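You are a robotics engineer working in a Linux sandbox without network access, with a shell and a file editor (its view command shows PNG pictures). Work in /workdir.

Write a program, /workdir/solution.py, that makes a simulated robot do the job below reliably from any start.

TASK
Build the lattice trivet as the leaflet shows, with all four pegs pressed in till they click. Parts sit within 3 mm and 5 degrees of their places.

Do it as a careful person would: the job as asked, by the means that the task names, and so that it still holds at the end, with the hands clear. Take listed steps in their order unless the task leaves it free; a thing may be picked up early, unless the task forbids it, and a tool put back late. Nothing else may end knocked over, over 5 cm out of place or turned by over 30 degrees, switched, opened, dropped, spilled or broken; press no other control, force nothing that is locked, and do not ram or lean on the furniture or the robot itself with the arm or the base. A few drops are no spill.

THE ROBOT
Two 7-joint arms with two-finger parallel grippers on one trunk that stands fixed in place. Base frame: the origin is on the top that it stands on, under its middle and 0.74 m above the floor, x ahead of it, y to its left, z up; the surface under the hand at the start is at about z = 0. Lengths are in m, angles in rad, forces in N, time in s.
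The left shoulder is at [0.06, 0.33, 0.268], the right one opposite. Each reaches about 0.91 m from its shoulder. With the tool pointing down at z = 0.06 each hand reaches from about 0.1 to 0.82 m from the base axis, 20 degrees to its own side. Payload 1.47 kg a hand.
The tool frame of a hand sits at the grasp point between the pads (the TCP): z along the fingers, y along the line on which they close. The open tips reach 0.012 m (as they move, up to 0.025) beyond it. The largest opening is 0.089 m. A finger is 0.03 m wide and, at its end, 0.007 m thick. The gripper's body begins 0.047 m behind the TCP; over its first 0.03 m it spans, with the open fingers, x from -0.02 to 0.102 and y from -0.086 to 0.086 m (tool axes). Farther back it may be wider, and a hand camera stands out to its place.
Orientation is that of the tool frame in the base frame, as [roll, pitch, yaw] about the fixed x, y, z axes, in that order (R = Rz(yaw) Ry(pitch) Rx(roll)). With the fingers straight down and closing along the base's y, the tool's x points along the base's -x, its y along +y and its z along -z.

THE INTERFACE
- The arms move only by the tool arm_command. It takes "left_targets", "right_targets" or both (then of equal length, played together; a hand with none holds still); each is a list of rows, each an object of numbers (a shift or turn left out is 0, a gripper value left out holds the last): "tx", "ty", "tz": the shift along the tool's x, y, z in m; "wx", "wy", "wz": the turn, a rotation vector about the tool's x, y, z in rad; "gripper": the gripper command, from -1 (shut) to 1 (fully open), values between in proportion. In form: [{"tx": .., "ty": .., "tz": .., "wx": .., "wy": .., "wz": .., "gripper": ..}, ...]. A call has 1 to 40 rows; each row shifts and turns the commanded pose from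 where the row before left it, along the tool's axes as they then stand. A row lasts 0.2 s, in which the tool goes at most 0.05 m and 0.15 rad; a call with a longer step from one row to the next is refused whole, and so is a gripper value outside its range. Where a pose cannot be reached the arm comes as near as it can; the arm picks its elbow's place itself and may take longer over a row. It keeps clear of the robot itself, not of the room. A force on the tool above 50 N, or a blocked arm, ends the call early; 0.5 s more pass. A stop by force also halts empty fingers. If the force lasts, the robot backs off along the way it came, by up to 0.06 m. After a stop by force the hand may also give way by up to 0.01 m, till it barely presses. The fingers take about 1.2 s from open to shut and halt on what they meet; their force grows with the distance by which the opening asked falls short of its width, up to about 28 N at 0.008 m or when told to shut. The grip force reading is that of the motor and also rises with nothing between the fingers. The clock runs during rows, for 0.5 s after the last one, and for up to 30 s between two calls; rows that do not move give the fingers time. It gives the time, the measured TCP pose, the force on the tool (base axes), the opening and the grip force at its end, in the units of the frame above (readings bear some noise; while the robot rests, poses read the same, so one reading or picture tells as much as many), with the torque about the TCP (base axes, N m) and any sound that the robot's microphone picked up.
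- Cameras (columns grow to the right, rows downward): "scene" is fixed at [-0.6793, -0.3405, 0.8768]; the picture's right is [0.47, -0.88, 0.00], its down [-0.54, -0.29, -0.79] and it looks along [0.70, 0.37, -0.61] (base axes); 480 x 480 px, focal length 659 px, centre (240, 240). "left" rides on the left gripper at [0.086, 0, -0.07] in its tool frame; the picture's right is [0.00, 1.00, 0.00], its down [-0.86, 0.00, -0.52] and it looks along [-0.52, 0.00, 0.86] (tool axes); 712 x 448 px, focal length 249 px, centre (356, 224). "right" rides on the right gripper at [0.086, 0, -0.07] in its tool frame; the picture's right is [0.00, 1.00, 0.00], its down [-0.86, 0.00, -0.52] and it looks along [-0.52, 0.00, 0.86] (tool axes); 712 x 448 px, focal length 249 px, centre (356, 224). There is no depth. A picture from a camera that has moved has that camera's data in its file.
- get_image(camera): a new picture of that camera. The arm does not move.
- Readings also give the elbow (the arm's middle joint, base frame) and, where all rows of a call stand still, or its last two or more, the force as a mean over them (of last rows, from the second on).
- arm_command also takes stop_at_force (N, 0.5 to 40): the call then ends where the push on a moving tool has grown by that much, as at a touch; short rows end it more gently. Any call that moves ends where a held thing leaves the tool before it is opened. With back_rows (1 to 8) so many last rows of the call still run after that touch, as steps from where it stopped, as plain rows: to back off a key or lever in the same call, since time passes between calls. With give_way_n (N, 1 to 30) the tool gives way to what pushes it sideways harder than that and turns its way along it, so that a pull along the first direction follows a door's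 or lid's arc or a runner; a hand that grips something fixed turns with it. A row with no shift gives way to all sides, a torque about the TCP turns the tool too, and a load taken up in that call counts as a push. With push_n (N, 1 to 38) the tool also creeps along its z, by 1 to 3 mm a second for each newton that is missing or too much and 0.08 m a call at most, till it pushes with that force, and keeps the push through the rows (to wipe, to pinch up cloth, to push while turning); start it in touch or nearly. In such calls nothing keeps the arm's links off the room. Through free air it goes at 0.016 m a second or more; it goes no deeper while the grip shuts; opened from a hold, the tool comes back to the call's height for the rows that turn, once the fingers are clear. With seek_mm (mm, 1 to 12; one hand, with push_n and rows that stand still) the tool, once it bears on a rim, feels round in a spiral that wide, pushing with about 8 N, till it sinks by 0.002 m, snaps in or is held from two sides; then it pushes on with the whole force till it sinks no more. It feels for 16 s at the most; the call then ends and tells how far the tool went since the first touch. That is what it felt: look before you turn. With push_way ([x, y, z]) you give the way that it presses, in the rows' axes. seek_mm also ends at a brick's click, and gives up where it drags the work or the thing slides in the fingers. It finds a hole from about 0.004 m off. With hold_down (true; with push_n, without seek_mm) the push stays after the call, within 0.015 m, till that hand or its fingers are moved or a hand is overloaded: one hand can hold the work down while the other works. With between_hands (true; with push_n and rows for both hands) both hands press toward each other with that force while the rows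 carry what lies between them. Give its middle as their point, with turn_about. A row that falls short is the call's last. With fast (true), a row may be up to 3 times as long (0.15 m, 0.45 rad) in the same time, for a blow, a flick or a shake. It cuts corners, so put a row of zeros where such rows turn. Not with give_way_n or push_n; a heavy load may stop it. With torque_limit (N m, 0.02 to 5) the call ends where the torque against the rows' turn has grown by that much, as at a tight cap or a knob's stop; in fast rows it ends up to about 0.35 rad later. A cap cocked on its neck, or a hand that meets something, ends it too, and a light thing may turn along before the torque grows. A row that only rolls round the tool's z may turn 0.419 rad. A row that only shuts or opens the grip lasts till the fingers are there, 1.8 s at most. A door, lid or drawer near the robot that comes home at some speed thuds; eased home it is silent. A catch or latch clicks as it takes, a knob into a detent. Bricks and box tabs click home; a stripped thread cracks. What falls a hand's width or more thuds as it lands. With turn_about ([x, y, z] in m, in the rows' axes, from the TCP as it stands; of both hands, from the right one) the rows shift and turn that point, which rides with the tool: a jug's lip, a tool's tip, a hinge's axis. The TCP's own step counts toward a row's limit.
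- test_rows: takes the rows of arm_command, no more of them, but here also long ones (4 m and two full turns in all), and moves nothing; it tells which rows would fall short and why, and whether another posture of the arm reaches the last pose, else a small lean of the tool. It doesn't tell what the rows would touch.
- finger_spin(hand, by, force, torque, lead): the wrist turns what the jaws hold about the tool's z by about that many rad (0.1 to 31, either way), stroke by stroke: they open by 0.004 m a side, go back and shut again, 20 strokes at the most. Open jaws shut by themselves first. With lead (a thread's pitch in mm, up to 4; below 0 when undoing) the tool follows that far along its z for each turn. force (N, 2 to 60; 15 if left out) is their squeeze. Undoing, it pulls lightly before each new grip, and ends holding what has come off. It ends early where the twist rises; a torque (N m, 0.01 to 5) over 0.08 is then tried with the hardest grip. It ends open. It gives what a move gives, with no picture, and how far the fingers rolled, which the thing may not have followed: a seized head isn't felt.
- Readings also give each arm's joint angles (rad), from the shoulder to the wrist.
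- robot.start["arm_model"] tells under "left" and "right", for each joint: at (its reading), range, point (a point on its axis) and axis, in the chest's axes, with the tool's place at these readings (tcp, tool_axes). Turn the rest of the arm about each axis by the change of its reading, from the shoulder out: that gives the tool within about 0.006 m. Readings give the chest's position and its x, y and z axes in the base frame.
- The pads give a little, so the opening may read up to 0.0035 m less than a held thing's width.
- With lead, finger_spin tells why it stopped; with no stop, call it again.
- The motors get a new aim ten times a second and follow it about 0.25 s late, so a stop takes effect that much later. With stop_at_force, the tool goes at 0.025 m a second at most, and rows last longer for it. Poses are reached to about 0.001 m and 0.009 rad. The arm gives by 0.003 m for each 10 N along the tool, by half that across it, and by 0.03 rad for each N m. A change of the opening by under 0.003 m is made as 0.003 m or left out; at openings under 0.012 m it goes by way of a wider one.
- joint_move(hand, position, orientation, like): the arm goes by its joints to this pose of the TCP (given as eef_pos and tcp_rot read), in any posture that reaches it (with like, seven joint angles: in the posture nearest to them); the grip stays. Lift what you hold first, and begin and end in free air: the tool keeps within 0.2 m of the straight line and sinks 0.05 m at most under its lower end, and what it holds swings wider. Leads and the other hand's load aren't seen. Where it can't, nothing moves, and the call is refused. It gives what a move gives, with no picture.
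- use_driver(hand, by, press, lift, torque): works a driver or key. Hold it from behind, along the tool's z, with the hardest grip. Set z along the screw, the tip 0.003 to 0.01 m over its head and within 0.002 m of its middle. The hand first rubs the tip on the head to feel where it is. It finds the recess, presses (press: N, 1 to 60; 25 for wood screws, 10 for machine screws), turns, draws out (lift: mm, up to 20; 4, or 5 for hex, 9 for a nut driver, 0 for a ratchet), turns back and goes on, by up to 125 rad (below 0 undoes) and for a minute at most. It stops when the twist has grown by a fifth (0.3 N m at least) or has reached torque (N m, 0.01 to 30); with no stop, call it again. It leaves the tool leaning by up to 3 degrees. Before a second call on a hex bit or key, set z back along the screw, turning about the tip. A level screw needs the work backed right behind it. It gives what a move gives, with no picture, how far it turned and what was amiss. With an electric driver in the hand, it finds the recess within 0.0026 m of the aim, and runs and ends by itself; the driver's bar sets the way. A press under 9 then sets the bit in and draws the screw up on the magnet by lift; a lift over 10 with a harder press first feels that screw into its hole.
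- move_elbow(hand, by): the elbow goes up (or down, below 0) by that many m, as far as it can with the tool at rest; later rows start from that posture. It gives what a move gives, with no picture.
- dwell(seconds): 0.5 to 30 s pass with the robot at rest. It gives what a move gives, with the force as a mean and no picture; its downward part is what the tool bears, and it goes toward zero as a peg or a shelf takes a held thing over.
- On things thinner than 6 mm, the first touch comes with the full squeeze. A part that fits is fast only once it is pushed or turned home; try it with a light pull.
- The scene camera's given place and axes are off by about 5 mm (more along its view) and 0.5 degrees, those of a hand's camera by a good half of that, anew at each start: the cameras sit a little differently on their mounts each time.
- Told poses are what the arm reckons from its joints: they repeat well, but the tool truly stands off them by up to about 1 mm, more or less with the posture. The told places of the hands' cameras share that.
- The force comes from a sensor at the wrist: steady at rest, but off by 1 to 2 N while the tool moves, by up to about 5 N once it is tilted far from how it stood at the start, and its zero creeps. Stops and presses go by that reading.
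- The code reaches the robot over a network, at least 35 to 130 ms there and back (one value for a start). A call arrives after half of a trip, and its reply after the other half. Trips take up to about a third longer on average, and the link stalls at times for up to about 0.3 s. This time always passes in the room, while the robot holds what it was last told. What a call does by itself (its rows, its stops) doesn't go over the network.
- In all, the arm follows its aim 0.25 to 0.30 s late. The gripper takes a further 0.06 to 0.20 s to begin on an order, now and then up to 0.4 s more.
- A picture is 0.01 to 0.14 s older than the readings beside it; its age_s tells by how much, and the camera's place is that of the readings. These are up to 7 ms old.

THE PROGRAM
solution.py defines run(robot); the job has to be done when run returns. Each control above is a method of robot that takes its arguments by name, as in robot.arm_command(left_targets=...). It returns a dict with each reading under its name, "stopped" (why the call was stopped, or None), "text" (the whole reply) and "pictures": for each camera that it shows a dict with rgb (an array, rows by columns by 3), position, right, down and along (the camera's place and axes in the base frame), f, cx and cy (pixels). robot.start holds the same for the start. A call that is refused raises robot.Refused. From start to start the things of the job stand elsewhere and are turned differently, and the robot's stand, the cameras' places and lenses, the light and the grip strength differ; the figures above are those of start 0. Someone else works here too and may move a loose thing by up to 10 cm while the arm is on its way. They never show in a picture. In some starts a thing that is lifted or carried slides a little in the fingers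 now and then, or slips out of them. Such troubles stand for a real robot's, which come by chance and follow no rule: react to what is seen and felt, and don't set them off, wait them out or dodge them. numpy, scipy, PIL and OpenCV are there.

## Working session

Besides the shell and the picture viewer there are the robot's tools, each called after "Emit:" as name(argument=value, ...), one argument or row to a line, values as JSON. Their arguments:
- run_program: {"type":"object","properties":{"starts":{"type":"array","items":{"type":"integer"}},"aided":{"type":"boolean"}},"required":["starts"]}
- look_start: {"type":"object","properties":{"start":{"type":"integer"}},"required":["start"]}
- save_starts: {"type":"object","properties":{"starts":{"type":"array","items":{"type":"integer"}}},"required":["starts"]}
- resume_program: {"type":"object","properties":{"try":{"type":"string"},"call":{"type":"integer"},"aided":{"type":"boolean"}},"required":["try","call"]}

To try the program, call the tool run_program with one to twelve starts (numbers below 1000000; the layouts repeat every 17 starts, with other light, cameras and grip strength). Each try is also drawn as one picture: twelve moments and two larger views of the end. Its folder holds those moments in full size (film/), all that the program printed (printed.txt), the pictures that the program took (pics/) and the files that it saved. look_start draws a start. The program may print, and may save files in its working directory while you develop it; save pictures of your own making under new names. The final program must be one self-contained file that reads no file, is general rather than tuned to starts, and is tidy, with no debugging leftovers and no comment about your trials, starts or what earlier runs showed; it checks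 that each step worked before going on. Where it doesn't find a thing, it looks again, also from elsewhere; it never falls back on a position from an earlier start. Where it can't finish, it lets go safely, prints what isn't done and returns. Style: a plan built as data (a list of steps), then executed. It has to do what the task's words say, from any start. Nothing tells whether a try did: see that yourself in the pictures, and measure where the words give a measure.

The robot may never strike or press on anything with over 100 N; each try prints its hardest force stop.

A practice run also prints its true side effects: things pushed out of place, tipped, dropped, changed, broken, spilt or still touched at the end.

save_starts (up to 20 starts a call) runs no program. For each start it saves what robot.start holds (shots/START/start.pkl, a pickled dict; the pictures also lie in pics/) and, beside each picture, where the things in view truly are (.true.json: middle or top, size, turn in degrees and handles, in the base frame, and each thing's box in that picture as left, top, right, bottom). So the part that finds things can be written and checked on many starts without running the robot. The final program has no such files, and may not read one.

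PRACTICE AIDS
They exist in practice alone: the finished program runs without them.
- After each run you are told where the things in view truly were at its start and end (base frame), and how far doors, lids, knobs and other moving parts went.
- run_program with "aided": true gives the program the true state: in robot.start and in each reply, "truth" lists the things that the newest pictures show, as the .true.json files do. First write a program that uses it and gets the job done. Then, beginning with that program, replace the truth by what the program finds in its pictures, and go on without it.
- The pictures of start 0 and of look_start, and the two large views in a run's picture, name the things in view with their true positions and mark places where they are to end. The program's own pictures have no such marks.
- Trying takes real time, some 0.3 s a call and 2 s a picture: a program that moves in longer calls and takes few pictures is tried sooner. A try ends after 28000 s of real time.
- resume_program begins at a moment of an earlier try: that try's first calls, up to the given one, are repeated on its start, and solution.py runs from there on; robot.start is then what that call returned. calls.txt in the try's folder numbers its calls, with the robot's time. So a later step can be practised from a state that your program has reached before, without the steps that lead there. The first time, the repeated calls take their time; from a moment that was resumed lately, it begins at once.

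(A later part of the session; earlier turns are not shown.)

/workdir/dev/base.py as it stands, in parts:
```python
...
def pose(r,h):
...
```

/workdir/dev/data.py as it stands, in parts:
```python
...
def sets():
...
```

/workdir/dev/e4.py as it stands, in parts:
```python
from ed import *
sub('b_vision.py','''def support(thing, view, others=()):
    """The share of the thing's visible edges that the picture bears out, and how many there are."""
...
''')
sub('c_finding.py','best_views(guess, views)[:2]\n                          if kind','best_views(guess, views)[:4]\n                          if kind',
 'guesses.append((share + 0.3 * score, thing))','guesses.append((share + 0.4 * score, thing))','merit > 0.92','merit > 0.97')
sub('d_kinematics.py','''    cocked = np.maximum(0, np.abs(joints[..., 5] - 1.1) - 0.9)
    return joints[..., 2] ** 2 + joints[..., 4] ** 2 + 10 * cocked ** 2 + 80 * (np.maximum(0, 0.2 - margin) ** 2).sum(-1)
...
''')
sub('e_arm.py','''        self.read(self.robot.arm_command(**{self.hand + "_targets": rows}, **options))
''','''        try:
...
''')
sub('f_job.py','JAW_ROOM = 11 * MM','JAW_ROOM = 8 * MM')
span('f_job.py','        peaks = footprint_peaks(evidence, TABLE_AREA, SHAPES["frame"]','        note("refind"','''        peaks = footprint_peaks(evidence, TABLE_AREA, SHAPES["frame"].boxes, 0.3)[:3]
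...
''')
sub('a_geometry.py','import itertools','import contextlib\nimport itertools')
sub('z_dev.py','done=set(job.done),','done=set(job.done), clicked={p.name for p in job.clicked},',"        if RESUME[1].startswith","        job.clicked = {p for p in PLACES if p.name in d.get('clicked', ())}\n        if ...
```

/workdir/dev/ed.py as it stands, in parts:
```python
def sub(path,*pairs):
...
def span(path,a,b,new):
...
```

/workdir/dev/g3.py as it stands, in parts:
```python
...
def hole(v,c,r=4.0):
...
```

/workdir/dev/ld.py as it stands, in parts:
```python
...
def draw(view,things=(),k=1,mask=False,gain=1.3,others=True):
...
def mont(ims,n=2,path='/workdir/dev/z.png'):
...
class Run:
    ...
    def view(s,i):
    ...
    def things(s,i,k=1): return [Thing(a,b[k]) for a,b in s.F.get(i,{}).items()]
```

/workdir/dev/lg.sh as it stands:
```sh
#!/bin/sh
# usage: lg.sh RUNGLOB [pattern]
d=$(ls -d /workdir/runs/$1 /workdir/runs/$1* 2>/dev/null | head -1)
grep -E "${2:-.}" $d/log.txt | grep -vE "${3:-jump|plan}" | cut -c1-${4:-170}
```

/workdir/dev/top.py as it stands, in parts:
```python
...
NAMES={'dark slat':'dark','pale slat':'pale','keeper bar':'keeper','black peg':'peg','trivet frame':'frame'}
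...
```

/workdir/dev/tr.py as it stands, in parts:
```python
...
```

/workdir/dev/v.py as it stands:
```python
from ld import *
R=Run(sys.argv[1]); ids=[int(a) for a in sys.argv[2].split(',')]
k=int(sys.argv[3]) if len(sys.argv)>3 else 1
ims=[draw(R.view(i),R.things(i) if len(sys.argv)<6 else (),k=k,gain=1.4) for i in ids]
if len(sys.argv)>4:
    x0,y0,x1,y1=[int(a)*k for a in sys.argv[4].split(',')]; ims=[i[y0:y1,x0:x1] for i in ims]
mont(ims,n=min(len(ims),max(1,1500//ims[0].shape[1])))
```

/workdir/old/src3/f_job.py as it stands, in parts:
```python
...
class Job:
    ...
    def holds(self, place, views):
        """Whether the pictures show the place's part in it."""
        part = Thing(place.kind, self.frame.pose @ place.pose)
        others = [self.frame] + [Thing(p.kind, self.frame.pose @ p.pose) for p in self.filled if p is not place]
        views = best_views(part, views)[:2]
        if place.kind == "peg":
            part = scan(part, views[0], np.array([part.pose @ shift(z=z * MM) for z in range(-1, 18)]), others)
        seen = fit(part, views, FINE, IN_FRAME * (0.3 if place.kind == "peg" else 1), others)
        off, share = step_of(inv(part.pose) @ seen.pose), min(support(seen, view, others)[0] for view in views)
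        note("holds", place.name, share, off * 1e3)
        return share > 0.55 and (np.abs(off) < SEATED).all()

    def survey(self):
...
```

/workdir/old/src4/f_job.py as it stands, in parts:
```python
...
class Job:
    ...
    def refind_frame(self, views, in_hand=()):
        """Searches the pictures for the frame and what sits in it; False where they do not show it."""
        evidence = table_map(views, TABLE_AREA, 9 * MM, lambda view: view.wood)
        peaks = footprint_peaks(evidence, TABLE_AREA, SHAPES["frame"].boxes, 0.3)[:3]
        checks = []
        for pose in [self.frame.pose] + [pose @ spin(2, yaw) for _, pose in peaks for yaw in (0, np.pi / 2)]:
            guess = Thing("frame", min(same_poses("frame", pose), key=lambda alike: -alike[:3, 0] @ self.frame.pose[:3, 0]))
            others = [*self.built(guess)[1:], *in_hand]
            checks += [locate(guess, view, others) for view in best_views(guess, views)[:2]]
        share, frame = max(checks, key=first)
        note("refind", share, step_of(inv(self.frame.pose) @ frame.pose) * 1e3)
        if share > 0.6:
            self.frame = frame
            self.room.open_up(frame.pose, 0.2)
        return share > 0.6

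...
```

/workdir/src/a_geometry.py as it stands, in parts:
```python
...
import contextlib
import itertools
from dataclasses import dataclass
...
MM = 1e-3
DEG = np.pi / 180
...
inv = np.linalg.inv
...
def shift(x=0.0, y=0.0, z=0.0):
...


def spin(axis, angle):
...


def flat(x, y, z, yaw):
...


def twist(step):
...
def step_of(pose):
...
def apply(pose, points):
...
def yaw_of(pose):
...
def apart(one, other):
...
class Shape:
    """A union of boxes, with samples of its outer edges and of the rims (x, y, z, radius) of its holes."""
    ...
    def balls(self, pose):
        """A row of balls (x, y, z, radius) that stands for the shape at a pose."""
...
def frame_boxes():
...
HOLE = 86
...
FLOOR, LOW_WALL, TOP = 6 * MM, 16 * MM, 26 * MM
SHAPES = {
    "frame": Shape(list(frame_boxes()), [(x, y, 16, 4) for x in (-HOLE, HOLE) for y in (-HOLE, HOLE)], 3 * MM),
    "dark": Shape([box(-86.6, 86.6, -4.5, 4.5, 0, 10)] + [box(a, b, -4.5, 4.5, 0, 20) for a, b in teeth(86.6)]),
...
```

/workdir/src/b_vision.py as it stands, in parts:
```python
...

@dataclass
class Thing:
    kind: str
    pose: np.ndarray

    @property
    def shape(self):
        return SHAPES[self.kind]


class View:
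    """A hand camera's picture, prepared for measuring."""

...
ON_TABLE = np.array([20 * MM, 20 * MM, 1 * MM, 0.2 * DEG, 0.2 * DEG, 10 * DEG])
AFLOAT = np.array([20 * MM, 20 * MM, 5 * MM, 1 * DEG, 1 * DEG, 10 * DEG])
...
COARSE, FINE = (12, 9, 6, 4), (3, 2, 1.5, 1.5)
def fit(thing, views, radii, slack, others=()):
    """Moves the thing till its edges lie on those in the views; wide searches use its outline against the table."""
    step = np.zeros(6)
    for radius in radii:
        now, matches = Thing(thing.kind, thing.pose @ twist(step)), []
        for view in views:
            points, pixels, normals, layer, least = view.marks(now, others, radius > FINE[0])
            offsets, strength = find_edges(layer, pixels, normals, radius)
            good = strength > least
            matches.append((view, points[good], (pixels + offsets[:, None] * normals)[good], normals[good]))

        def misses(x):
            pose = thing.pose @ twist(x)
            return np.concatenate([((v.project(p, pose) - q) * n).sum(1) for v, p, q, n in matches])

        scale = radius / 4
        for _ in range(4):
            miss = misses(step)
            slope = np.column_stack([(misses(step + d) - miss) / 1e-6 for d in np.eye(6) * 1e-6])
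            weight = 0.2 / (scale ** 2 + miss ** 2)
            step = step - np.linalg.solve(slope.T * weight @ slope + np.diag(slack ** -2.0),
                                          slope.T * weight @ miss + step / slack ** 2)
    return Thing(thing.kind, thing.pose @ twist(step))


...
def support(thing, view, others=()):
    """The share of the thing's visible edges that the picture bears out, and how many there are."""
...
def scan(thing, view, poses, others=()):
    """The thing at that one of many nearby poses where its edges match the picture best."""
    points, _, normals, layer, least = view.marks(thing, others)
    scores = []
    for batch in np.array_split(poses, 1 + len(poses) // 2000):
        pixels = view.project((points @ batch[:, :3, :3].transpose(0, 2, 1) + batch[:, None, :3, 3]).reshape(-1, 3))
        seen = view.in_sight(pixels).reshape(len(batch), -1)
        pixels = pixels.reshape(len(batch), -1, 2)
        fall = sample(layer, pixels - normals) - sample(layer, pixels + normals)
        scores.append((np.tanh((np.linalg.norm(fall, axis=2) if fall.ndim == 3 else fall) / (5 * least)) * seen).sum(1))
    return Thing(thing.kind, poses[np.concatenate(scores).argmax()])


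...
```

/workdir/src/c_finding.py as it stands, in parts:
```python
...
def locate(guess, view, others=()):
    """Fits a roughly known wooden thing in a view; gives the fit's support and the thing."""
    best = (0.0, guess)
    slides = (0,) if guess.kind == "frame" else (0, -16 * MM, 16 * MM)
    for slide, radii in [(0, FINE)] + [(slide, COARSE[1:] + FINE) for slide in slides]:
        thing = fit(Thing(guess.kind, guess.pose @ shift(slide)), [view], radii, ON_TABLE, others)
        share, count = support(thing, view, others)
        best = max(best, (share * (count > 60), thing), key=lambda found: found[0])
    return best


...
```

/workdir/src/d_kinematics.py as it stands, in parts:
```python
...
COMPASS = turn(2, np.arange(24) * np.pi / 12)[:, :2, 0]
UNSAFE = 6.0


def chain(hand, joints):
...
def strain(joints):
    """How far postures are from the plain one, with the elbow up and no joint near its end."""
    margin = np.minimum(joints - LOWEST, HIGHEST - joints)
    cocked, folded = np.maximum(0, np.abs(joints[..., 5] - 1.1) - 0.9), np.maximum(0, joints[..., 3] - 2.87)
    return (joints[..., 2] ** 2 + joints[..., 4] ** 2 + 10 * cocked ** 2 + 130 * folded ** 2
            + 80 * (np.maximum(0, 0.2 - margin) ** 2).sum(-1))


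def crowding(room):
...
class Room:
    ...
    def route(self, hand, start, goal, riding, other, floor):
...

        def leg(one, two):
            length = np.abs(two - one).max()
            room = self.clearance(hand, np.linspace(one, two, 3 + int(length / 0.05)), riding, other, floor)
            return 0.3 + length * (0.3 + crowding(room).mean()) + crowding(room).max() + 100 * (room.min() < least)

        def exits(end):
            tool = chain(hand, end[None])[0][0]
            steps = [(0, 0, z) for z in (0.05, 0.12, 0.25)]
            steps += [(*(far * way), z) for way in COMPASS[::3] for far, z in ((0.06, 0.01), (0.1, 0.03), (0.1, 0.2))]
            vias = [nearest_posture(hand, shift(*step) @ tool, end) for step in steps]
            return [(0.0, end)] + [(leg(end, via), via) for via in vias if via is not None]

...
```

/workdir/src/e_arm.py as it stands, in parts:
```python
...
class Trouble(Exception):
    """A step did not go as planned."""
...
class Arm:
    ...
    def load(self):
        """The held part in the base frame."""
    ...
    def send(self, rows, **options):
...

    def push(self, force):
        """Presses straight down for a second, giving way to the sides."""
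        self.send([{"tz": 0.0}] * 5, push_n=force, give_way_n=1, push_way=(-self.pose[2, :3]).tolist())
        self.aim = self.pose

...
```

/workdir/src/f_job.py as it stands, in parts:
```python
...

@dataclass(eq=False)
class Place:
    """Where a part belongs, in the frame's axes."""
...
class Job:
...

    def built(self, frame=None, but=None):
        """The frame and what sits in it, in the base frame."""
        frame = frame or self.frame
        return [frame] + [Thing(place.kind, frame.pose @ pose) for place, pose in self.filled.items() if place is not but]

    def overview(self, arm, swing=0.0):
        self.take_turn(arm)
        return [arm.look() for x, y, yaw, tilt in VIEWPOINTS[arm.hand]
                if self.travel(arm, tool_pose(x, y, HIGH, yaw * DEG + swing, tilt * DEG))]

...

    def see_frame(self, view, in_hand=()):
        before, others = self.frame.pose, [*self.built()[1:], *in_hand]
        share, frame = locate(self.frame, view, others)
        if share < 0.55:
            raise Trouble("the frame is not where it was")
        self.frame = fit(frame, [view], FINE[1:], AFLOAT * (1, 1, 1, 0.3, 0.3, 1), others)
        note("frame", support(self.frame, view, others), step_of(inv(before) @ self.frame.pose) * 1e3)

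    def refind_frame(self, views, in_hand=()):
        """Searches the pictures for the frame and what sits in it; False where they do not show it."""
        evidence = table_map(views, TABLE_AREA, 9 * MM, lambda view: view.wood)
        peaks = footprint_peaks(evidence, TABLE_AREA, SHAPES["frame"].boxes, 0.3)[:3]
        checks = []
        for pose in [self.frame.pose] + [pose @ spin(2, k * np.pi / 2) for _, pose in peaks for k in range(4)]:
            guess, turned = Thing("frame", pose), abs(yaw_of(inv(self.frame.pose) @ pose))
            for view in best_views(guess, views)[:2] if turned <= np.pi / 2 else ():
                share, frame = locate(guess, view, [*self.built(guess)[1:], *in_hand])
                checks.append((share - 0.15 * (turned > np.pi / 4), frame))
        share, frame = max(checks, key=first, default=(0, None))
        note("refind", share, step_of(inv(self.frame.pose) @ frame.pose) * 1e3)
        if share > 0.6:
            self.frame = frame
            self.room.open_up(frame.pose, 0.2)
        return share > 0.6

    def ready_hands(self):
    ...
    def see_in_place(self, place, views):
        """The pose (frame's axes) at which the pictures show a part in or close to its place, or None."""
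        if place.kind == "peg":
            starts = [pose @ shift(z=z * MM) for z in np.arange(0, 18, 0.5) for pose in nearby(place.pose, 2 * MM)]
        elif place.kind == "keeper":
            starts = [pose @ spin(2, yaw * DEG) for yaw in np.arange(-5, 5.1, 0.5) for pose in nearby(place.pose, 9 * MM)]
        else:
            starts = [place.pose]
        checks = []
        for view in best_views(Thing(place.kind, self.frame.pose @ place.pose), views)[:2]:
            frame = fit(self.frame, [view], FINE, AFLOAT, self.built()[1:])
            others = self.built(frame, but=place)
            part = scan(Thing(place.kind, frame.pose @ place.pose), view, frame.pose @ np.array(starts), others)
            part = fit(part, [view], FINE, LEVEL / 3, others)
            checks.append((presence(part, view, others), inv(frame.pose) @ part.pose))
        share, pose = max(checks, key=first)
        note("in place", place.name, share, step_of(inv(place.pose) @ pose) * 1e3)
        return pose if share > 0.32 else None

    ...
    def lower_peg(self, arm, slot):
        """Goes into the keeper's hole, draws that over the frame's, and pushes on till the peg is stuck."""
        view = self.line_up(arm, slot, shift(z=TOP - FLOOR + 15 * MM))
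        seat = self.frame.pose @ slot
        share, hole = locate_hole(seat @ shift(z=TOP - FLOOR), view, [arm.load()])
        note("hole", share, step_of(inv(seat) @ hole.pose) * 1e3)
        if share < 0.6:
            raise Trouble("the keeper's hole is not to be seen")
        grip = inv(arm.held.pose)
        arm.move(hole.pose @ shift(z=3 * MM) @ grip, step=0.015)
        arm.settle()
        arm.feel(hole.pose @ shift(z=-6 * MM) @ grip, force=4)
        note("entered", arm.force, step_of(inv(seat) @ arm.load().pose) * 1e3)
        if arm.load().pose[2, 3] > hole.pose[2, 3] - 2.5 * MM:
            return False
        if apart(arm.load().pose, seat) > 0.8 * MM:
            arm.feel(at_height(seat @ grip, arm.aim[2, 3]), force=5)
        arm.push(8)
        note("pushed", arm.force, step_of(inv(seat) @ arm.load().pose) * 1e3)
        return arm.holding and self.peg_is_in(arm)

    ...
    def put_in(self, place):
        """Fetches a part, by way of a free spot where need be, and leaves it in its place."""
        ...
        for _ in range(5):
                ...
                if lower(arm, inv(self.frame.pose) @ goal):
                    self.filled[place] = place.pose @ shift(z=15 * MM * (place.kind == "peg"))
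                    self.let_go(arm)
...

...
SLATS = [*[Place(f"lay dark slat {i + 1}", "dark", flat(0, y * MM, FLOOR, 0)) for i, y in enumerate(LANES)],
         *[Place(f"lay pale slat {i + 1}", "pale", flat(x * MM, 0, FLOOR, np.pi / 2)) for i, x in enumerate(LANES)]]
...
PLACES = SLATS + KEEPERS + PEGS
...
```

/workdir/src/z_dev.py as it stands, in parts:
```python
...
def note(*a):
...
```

```bash
cd /workdir/dev; cat > w7.py <<'E'
from ld import *
ims=[]
for run,ids in (('028_start9',(71,97)),('028_start15',(89,)),('028_start9',(85,))):
    R=Run(run)
    for i in ids:
        v=R.view(i); f=[t for t in R.things(i,0) if t.kind=='frame']; 
        S=pickle.load(open(f'/workdir/runs/{run}/states.pkl','rb'))['recover0']; F=Thing(*S['frame']); oth=[Thing(p.kind,F.pose@S['filled'][p.name]) for p in PLACES if p.name in S['filled']]
        print(run,i,support(F,v,oth),support(fit(F,[v],FINE,ON_TABLE,oth),v,oth), locate(F,v,oth)[0])
        ims.append(draw(v,[F]+oth,gain=1.3)[:,100:600])
mont(ims,2)
E
python w7.py; cd ..;  sh dev/lg.sh 028_start9 'frame|refind' zz 100 | awk '/^\[7[01]/{f=1} /^\[88/{exit} f'
```

```text
028_start9 71 (np.float64(0.5265225933202358), 509) (np.float64(0.5415860735009671), 517) 0.5415860735009671
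028_start9 97 (np.float64(0.4549019607843137), 510) (np.float64(0.525911708253359), 521) 0.525911708253359
028_start15 89 (np.float64(0.16634050880626222), 511) (np.float64(0.5481798715203426), 467) 0.5481798715203426
028_start9 85 (np.float64(0.2755775577557756), 606) (np.float64(0.606687898089172), 628) 0.606687898089172
[70|518] frame (0.56, 474) [-0.78  0.18 -0.09 -3.69 -3.15 -1.84]
[71|521] frame (0.76, 432) [ 0.68 -0.12 -0.63 -1.42 -1.58  1.29]
[72|534] TROUBLE the frame is not where it was
[79|557] refind 0.7968 [ 1.32 -1.27 -0.19  7.17 -7.3   0.39]
[82|566] refind 0.7621 [-1.12  0.85  0.11 -4.5   2.63 -1.81]
[85|585] frame (0.61, 687) [-0.12  3.07  0.91 -0.96  8.4  -2.63]
[86|588] frame (0.63, 592) [-0.14  0.46  0.5   1.45  3.    2.66]
[87|602] frame (0.77, 512) [ 0.08 -3.35 -1.14 -2.87 -9.8  -4.35]
[90|624] frame (0.78, 690) [-0.21 -0.69 -0.09  4.41 -1.14  9.2 ]
[91|627] frame (0.75, 571) [-0.02 -0.15 -0.03 -0.45  0.15 -0.41]
[92|639] frame (0.77, 605) [-0.12  0.21  0.23 -0.64  0.43 -1.14]
[95|658] frame (0.77, 406) [  0.17   1.72   1.83 -11.23   4.83 -11.68]
[96|661] frame (0.69, 290) [ 0.01 -0.55  0.09  2.08  2.12  3.72]
[97|674] frame (0.71, 282) [ 0.17 -0.71 -0.58  0.35 -2.26  2.28]
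[98|681] TROUBLE the frame is not where it was
[105|704] refind 0.8659 [ 0.48  0.66 -0.8   0.67 -3.34 -0.9 ]
[108|713] refind 0.8308 [-0.3  -1.21 -1.1   4.35 -0.8   7.08]
[109|723] frame (0.58, 520) [-0.67  1.19  0.68  1.96  1.79  1.03]
[110|737] frame (0.56, 514) [-0.14 -0.08 -0.04  0.95 -1.58  2.59]
[111|744] frame (0.75, 487) [ 1.63 -0.25 -0.43  1.88 -2.15 -0.36]
[118|767] refind 0.8442 [-0.05 -0.18 -0.15 -2.38 -1.12 -7.39]
[121|776] refind 0.7741 [-1.06 -0.41  0.07  1.86  1.19  3.77]
[122|783] frame (0.64, 619) [ 0.02  0.82  0.14 -1.22  0.58 -2.96]
[123|800] frame (0.67, 632) [-0.26  2.02  0.92 -3.1   6.51 -1.92]
[130|823] refind 0.8597 [ 1.29 -4.58 -2.04 -1.51 -1.1   9.94]
[133|832] refind 0.7786 [-1.04  2.04  1.64  7.98 -4.77 -2.07]
[134|839] frame (0.81, 539) [ 0.99  0.6  -0.15  0.53 -2.78  0.76]
[135|851] frame (0.78, 538) [-0.52  0.88  0.49 -3.02  3.71 -0.21]
[136|858] frame (0.77, 537) [-0.93 -1.53 -1.03 -1.02 -1.38 -0.08]
[137|869] frame (0.73, 558) [ 0.04 -0.02  0.29  0.07 -0.36 -0.05]
[138|876] frame (0.82, 340) [ 1.02  0.36  0.41 -0.77  2.76 -1.51]
[139|887] frame (0.81, 342) [-0.09  0.09  0.6   1.19  1.54  0.48]
[142|896] refind 0.7957 [-0.55 -0.4  -0.54  3.63 -4.82  1.33]
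```

View /workdir/dev/z.png

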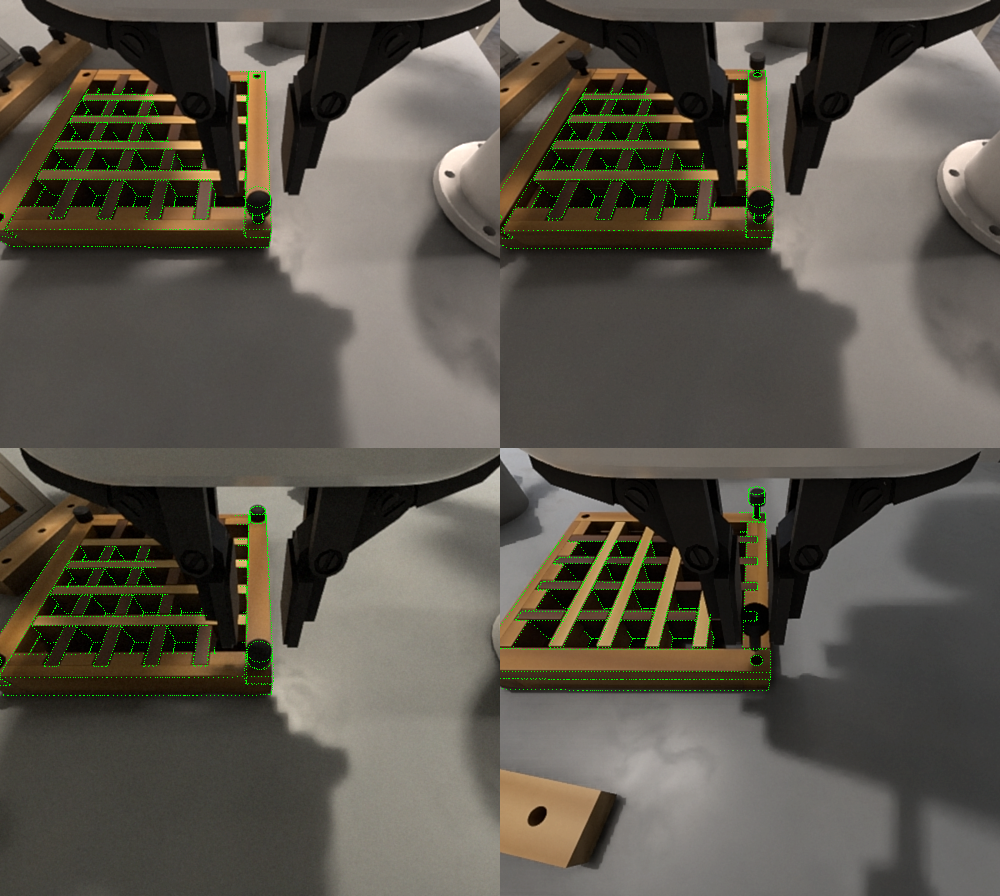

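```bash
cd /workdir; sh dev/lg.sh 028_start6 . 'jump|in place (lay (dark|pale)|press)|refind' 150 | awk '/STEP lay keeper 1/{f=1} /recover3/{exit} f' | cut -c1-150; echo;  sh dev/lg.sh 028_start8 . 'jump|in place (lay (dark|pale)|press)|refind' 150 | awk '/STEP lay keeper 1/{f=1} /recover2/{exit} f'; cd dev; python tr.py 028_start6 54 90 keeper | cut -c1-190 | awk '{k=$0; sub(/^[0-9]+ /,"",k); if(k!=l)print; l=k}'
```

```text
[54|383] STEP lay keeper 1
[54|383] plan keeper [(7.2, 'l', 0, True), (7.2, 'l', 0, True), (8.1, 'l', -32, True), (8.2, 'l', -32, True)]
[55|389] see keeper 0.952 [-0.79  1.01 -0.1   0.07 -1.1  -5.57] -0.6025
[55|393] grip 17.3 [-0.33  0.06 -0.15  1.59  0.    2.39]
[56|396] held (0.88, 198) [-0.25 -0.23 -0.11  0.23 -5.79 -9.12] 17.3 T[0. 0. 1.] tilt 0
[57|401] held (0.87, 196) [0.04 0.06 0.2  0.2  2.33 1.  ] 17.3 T[-0. -0.  1.] tilt 1
[57|406] plan keeper [(3.2, 'r', 0, False), (3.3, 'r', 0, False), (4.3, 'r', -32, False), (4.3, 'r', -32, False)]
[58|415] see keeper 0.04135 [ 15.98  -4.33   0.     0.01  -0.01 -50.11] 0.001188
[58|415] TROUBLE the part is not where it was
[58|415] STEP recover0
[68|447] in place lay keeper 1 0.257 [-0.5   4.59  0.01  0.03 -0.02 -0.18]
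[68|447] in place lay keeper 2 0.3075 [ 3.59 -0.11 -0.06 -0.   -0.02  0.47]
[68|447] found True {}
[68|447] STEP lay keeper 1
[68|447] plan keeper [(5.5, 'r', 0, False), (5.7, 'l', 0, True), (6.6, 'l', -32, True), (6.8, 'l', -62, True)]
[69|456] see keeper 0.968 [-0.12 -0.76  0.17  0.03 -4.48  3.75] 0.009567
[69|460] grip 17.3 [ 0.32  0.29  0.26 -0.59  3.   -3.32]
[70|463] held (0.96, 196) [-0.1  -0.07  0.04  0.02  0.02  3.47] 17.3 T[-1.  0. -0.] tilt 0
[71|469] held (0.9, 194) [-0.13  0.05 -1.15  0.07  8.43  0.66] 17.3 T[ 0. -0. -1.] tilt 0
[71|469] frame (0.87, 411) [-0.   -0.59  0.75  3.51  1.47  2.92]
[72|472] held (0.89, 194) [ 0.28  0.02 -0.19  0.15  0.04  0.11] 17.3 T[-0. -0. -0.] tilt 0
[72|472] frame (0.88, 376) [-0.01 -0.51 -0.2   0.83  0.28  1.14]
[72|475] entered [ 0.  -0.5 -0.4] [-0.89  0.14  5.51 -0.27  1.93 -4.34]
[72|482] press 6 -0.1905 [ 0.  -0.5  0.5]
[73|486] frame (0.89, 461) [-0.02  0.09  0.14 -1.52  0.75  0.54]
[73|486] in place lay keeper 1 0.789 [-1.25 -0.36  0.1   0.01 -0.4  -6.84]
[73|486] STEP lay keeper 2
[73|486] plan keeper [(7.6, 'l', -32, False), (8.5, 'l', 32, False), (9.6, 'l', -32, True), (10.3, 'l', 62, True)]
[73|489]    test ot's body; short by 0.008 m and 0.035 rad; no clear posture reaches the last pose from here; it does with the tool turned by [-0.105,
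[73|489] cannot left
[73|491]    test bot's body; short by 0.007 m and 0.0 rad; no clear posture reaches the last pose from here; it does with the tool turned by [-0.105, 
[73|491] cannot left
[73|492]    test ot's body; short by 0.008 m and 0.035 rad; no clear posture reaches the last pose from here; it does with the tool turned by [-0.105,
[73|492] cannot left
[73|494]    ! joint_move stopped (left hand): the force on the tool passed its limit at 50 N (the readings are from after the stop); th 
[73|494] TROUBLE the left arm stopped (left hand): the force on the tool passed its limit at 50 N (the readings are from after the stop); the commande
[73|494] STEP recover1
[83|527] in place lay keeper 1 0.9199 [-4.68 -2.93 -0.03  0.01 -0.02 -0.47]
[83|527] in place lay keeper 2 0.3803 [ 1.34 -0.86 -0.03  0.07  0.03  0.65]
[83|527] found True {}
[83|527] STEP lay keeper 2
[83|534] press 6 -9.921 [ 0.  -0.3  0. ]
[83|534] TROUBLE the part does not sit in its place
[83|534] STEP recover2
[93|567] in place lay keeper 1 0.878 [-4.48 -2.88 -0.04 -0.07  0.03  1.24]
[93|567] in place lay keeper 2 0.3502 [ 3.85 -0.06 -0.02 -0.   -0.05  1.25]
[93|567] found True {}
[93|567] STEP lay keeper 2
[93|574] press 6 -9.641 [0.3 0.2 1.1]
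[93|574] TROUBLE the part does not sit in its place

[54|405] STEP lay keeper 1
[54|405] plan keeper [(6.0, 'l', 0, False), (6.1, 'l', 0, False), (7.0, 'l', -32, False), (7.1, 'l', -32, False)]
[55|412] see keeper 0.988 [-1.37 -0.65  0.79  0.07 -3.24  2.24] 0.2507
[55|416] grip 17.2 [-0.2  -0.07  0.3  -1.59 -4.    1.09]
[56|419] held (0.85, 193) [-0.12 -0.38 -0.34  0.14 -3.04  1.9 ] 17.2 T[-0.  1. -0.] tilt 0
[56|422]    ! joint_move stopped (left hand): the held thing left the tool; the commanded pose is now the measured one 
[56|422] TROUBLE the left arm stopped (left hand): the held thing left the tool; the commanded pose is now the measured one
[56|422] STEP recover0
[66|455] in place lay keeper 1 0.3622 [-3.12 -0.04 -0.01  0.   -0.01  0.06]
[66|455] in place lay keeper 2 0.3719 [ 4.16  0.   -0.02 -0.   -0.04 -0.75]
[66|455] found True {}
[66|455] STEP lay keeper 1
[66|462] press 6 -9.78 [ 0.1 -0.8  1.8]
[66|462] TROUBLE the part does not sit in its place
[66|462] STEP recover1
[76|495] in place lay keeper 1 0.3725 [ 2.73  0.15 -0.02 -0.   -0.01  0.22]
[76|495] in place lay keeper 2 0.2939 [-0.43 -5.68  0.01  0.02 -0.03  1.29]
[76|495] found True {}
[76|495] STEP lay keeper 1
[76|503] press 6 -9.903 [0.1 0.2 0.8]
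[76|503] TROUBLE the part does not sit in its place
54 frame [261. 116.  13.] -143.0 t0 | 
70 frame [261. 116.  13.] -143.0 t0 | [ -1. -86.  48.] 180.0 t0; 
71 frame [261. 116.  13.] -143.0 t0 | [ -0. -89.  36.] 180.0 t0; 
72 frame [261. 116.  13.] -143.0 t0 | [ -1. -87.  21.] 180.0 t0; 
73 frame [252. 100.  13.] -144.0 t0 | [ -5. -89.  21.] 180.0 t0; 
```

```bash
cd /workdir; sh dev/lg.sh 028_start6 . 'zzz' 200 | awk '/^\[73\|486/{f=1} /^\[7[45]/{exit} f' | cut -c1-170; sed -n '488,497p' runs/028_start6/calls.txt | cut -c1-330; cd dev; python v.py 028_start6 72,73 1 100,0,612,448 x
```

```text
[73|486] frame (0.89, 461) [-0.02  0.09  0.14 -1.52  0.75  0.54]
[73|486] in place lay keeper 1 0.789 [-1.25 -0.36  0.1   0.01 -0.4  -6.84]
[73|486] STEP lay keeper 2
[73|486] plan keeper [(7.6, 'l', -32, False), (8.5, 'l', 32, False), (9.6, 'l', -32, True), (10.3, 'l', 62, True)]
[73|487] jump right [ 0.32 -0.26  0.36] [ 0.29 -0.7  -0.02  2.26 -0.01  1.58 -1.2 ] 0.01025
[73|489]    test ot's body; short by 0.008 m and 0.035 rad; no clear posture reaches the last pose from here; it does with the tool turned by [-0.105, 0.244, 0.0] rad abo
[73|489] cannot left
[73|491]    test bot's body; short by 0.007 m and 0.0 rad; no clear posture reaches the last pose from here; it does with the tool turned by [-0.105, -0.244, 0.0] rad abo
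[73|491] cannot left
[73|492]    test ot's body; short by 0.008 m and 0.035 rad; no clear posture reaches the last pose from here; it does with the tool turned by [-0.105, 0.244, 0.0] rad abo
[73|492] cannot left
[73|494]    ! joint_move stopped (left hand): the force on the tool passed its limit at 50 N (the readings are from after the stop); th 
[73|494] jump left [ 0.05 -0.14  0.07] [ 0.63  0.43  0.98  2.2  -0.52  0.76  0.79] 0.4663
[73|494] TROUBLE the left arm stopped (left hand): the force on the tool passed its limit at 50 N (the readings are from after the stop); the commanded pose is now the me
[73|494] STEP recover1
488 558.0 s test_rows
489 558.0 s test_rows
490 558.1 s test_rows
491 558.1 s test_rows
492 558.2 s test_rows
493 558.3 s test_rows
494 560.8 s joint_move
495 561.9 s dwell
496 562.0 s get_image
497 563.6 s arm_command
```

View /workdir/dev/z.png

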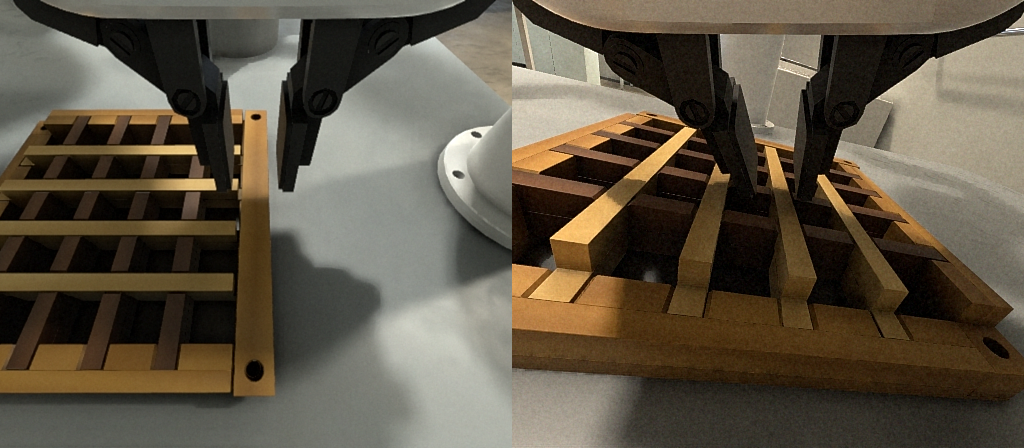

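```bash
cd /workdir/dev; cat > e5.py <<'E'
from ed import *
sub('a_geometry.py','import itertools','import functools\nimport itertools',
'''SHAPES = {
    "frame": Shape(list(frame_boxes()), [(x, y, 16, 4) for x in (-HOLE, HOLE) for y in (-HOLE, HOLE)], 3 * MM),''',
'''FRAME_HOLES = [(x, y, 16, 4) for x in (-HOLE, HOLE) for y in (-HOLE, HOLE)]
SHAPES = {
    "frame": Shape(list(frame_boxes()), FRAME_HOLES, 3 * MM),''')
sub('b_vision.py','''    pose: np.ndarray

    @property
    def shape(self):
        return SHAPES[self.kind]
''','''    pose: np.ndarray
    shape: Shape = None

    def __post_init__(self):
        self.shape = self.shape or SHAPES[self.kind]

    def at(self, pose):
        return Thing(self.kind, pose, self.shape)
''','@dataclass\nclass Thing','@dataclass(eq=False)\nclass Thing',
'now, matches = Thing(thing.kind, thing.pose @ twist(step)), []','now, matches = thing.at(thing.pose @ twist(step)), []',
'    return Thing(thing.kind, thing.pose @ twist(step))','    return thing.at(thing.pose @ twist(step))',
'Thing(thing.kind, poses[np.concatenate(scores).argmax()])','thing.at(poses[np.concatenate(scores).argmax()])')
sub('c_finding.py','Thing(guess.kind, guess.pose @ shift(slide))','guess.at(guess.pose @ shift(slide))')
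sub('d_kinematics.py','130 * folded','40 * folded',
'''            return 0.3 + length * (0.3 + crowding(room).mean()) + crowding(room).max() + 100 * (room.min() < least)''',
'''            may_sink = np.abs(two - one)[:6].max() > 0.5 and min(headroom(one), headroom(two)) < SAG
            return 0.3 + length * (0.3 + crowding(room).mean()) + crowding(room).max() + 10 * may_sink + 100 * (room.min() < least)''',
'''        def leg(one, two):''','''        def headroom(joints):
            centres, radii = balls(hand, joints[None], riding)
            return (centres[0, :, 2] - radii).min() - floor

        def leg(one, two):''','(0.1, 0.03), (0.1, 0.2)','(0.1, 0.06), (0.1, 0.2)','UNSAFE = 6.0','UNSAFE = 6.0\n# How far the tool may sink under the lower end of a long move by the joints.\nSAG = 0.05')
sub('e_arm.py','''    def push(self, force):
        """Presses straight down for a second, giving way to the sides."""
        self.send([{"tz": 0.0}] * 5, push_n=force, give_way_n=1, push_way=(-self.pose[2, :3]).tolist())
''','''    def push(self, force, seek=False):
        """Presses straight down for a second, giving way to the sides or feeling round for a hole."""
        manner = {"seek_mm": 4} if seek else {"give_way_n": 1}
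        self.send([{"tz": 0.0}] * 5, push_n=force, push_way=(-self.pose[2, :3]).tolist(), **manner)
''')
sub('f_job.py','''@dataclass
class Carry:''','''@functools.cache
def lattice(slats):
    """The frame and the slats at these places as one shape."""
    boxes = [np.sort(apply(place.pose, bounds), axis=0) for place in slats for bounds in SHAPES[place.kind].boxes]
    return Shape([*SHAPES["frame"].boxes, *boxes], FRAME_HOLES, 3 * MM)


@dataclass
class Carry:''',
'''        arm.push(8)
        note("pushed", arm.force, step_of(inv(seat) @ arm.load().pose) * 1e3)
''','''        for force, seek in ((8, False), (11, False), (14, False), (14, True)):
            arm.push(force, seek)
            note("pushed", force, seek, arm.force, step_of(inv(seat) @ arm.load().pose) * 1e3, arm.text[-200:] * seek)
            if arm.load().pose[2, 3] < seat[2, 3] + 8 * MM:
                break
''','shift(z=15 * MM * (place.kind == "peg"))','shift(z=10 * MM * (place.kind == "peg"))')
span('f_job.py','    def built(','    def overview','''    def built(self, pose=None, but=None):
        """The frame with its slats, then each of the other parts that sit in it, in the base frame."""
        pose = self.frame.pose if pose is None else pose
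        slats = tuple(place for place in SLATS if place in self.filled and place is not but)
        return [Thing("frame", pose, lattice(slats))] + [
            Thing(place.kind, pose @ own) for place, own in self.filled.items() if place not in SLATS and place is not but]

''')
span('f_job.py','    def see_frame','    def refind_frame','''    def see_frame(self, view, in_hand=()):
        before, *others = [*self.built(), *in_hand]
        share, frame = locate(before, view, others)
        if share < (0.42 if apart(frame.pose, before.pose) < 5 * MM else 0.6):
            raise Trouble("the frame is not where it was")
        self.frame = self.frame.at(fit(frame, [view], FINE[1:], AFLOAT * (1, 1, 1, 0.3, 0.3, 1), others).pose)
        note("frame", share, step_of(inv(before.pose) @ self.frame.pose) * 1e3)

''')
sub('f_job.py','''            guess, turned = Thing("frame", pose), abs(yaw_of(inv(self.frame.pose) @ pose))
''','''            guess, *others = [*self.built(pose), *in_hand]
            turned = abs(yaw_of(inv(self.frame.pose) @ pose))
''','locate(guess, view, [*self.built(guess)[1:], *in_hand])','locate(guess, view, others)',
'''        if share > 0.6:
            self.frame = frame
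''','''        if share > 0.55:
            self.frame = self.frame.at(frame.pose)
''','        return share > 0.6\n','        return share > 0.55\n',
'''            frame = fit(self.frame, [view], FINE, AFLOAT, self.built()[1:])
            others = self.built(frame, but=place)
''','''            frame, *others = self.built(but=place)
            frame = fit(frame, [view], FINE, AFLOAT, [*others, Thing(place.kind, frame.pose @ place.pose)])
            others = self.built(frame.pose, but=place)
''','return pose if share > 0.32 else None','return pose if share > {"keeper": 0.5, "peg": 0.38}.get(place.kind, 0.3) else None')
E
python e5.py; cd ..; sh build.sh; cd dev; cat > x1.py <<'E'
from top import *
import re
rng=np.random.default_rng(0); res={True:[],False:[]}; t0=time.time()
for d in sorted(glob.glob('/workdir/runs/028*')):
    R=Run(d.split('/')[-1]); ids=[int(m.group(1))-1 for l in open(d+'/log.txt') for m in [re.match(r'\[(\d+)\|\d+\] (frame |TROUBLE the frame)',l)] if m]
    ids=[i for i in ids if i>25][::5]+{'9':[71,97,85],'15':[89]}.get(d.split('start')[-1],[])
    for i in ids:
        T=R.V[i]['truth']; tf=[t for t in T if t['name']=='trivet frame']
        if not tf: continue
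        v=R.view(i); F=flat(*tf[0]['centre'][:2],0,tf[0]['yaw']*DEG); job=Job.__new__(Job); job.filled={}; hand=[]
        for t in T:
            k=NAMES.get(t['name']); ps=[p for p in PLACES if p.kind==k and np.linalg.norm((apply(F@p.pose,SHAPES[k].bounds.mean(0))-t['centre'])*(1,1,.5 if k=='peg' else 2))<0.008]
            for p in ps: job.filled[p]=p.pose@shift(z=t['centre'][2]-p.pose[2,3]-SHAPES[k].size[2]/2)
        hand=[t for t in R.things(i) if t.kind in('dark','pale','keeper','peg') and t.pose[2,3]>0.03]
        for ok in (True,False):
            a=rng.uniform(0,6.3); r=rng.uniform(0,.003) if ok else rng.uniform(.012,.1)
            prior=shift(r*np.cos(a),r*np.sin(a))@F@spin(2,rng.normal()*(0.005 if ok else .1))
            b,*o=[*job.built(prior),*hand]; sh,f=locate(b,v,o); f=fit(f,[v],FINE[1:],AFLOAT*(1,1,1,.3,.3,1),o)
            res[ok].append((sh,apart(f.pose,F)*1e3,apart(f.pose,prior)*1e3,len(job.filled),int(d.split('start')[-1]),i))
print(time.time()-t0)
a=np.array(res[True]); print(len(a),np.percentile(a[:,:2],(0,5,50,95,100),axis=0).T); print(a[a[:,0].argsort()[:4]],a[a[:,1].argsort()[-4:]])
a=np.array(res[False]); a=a[a[:,1]>4]; print(len(a),np.percentile(a[:,0],(0,50,90,95,100))); print(a[a[:,0].argsort()[-6:]]); print(a[a[:,2]<5][:,0])
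E
python x1.py
```

```text
118.73198819160461
79 [[0.66 0.68 0.77 0.84 0.87]
 [0.09 0.22 0.65 1.24 1.8 ]]
[[ 0.66  0.69  0.6   5.   10.   42.  ]
 [ 0.67  0.54  1.71  5.   16.   42.  ]
 [ 0.68  1.23  1.2  11.    9.   71.  ]
 [ 0.68  0.77  1.08 14.    9.   97.  ]] [[ 0.82  1.4   1.93 12.    5.   79.  ]
 [ 0.81  1.4   3.79 12.   15.   76.  ]
 [ 0.77  1.43  2.33 14.   15.   83.  ]
 [ 0.75  1.8   2.02 10.    5.   70.  ]]
79 [0.07 0.14 0.35 0.42 0.51]
[[ 0.41 13.79  2.34 14.   15.   83.  ]
 [ 0.42 76.64 11.38 13.    5.   91.  ]
 [ 0.44 19.77  9.24  2.    5.   26.  ]
 [ 0.45 18.27  7.01  4.    5.   33.  ]
 [ 0.51 63.79  4.28  9.    4.   58.  ]
 [ 0.51 32.28 10.05 12.    9.   89.  ]]
[0.08 0.1  0.11 0.27 0.1  0.12 0.08 0.12 0.11 0.11 0.13 0.24 0.41 0.09 0.07 0.12 0.13 0.11 0.11 0.12 0.11 0.1  0.26 0.14 0.19 0.16 0.13 0.15 0.51 0.1  0.36 0.12 0.1
 0.14 0.17 0.11 0.15 0.15 0.08 0.13 0.08 0.11 0.24 0.16]
```

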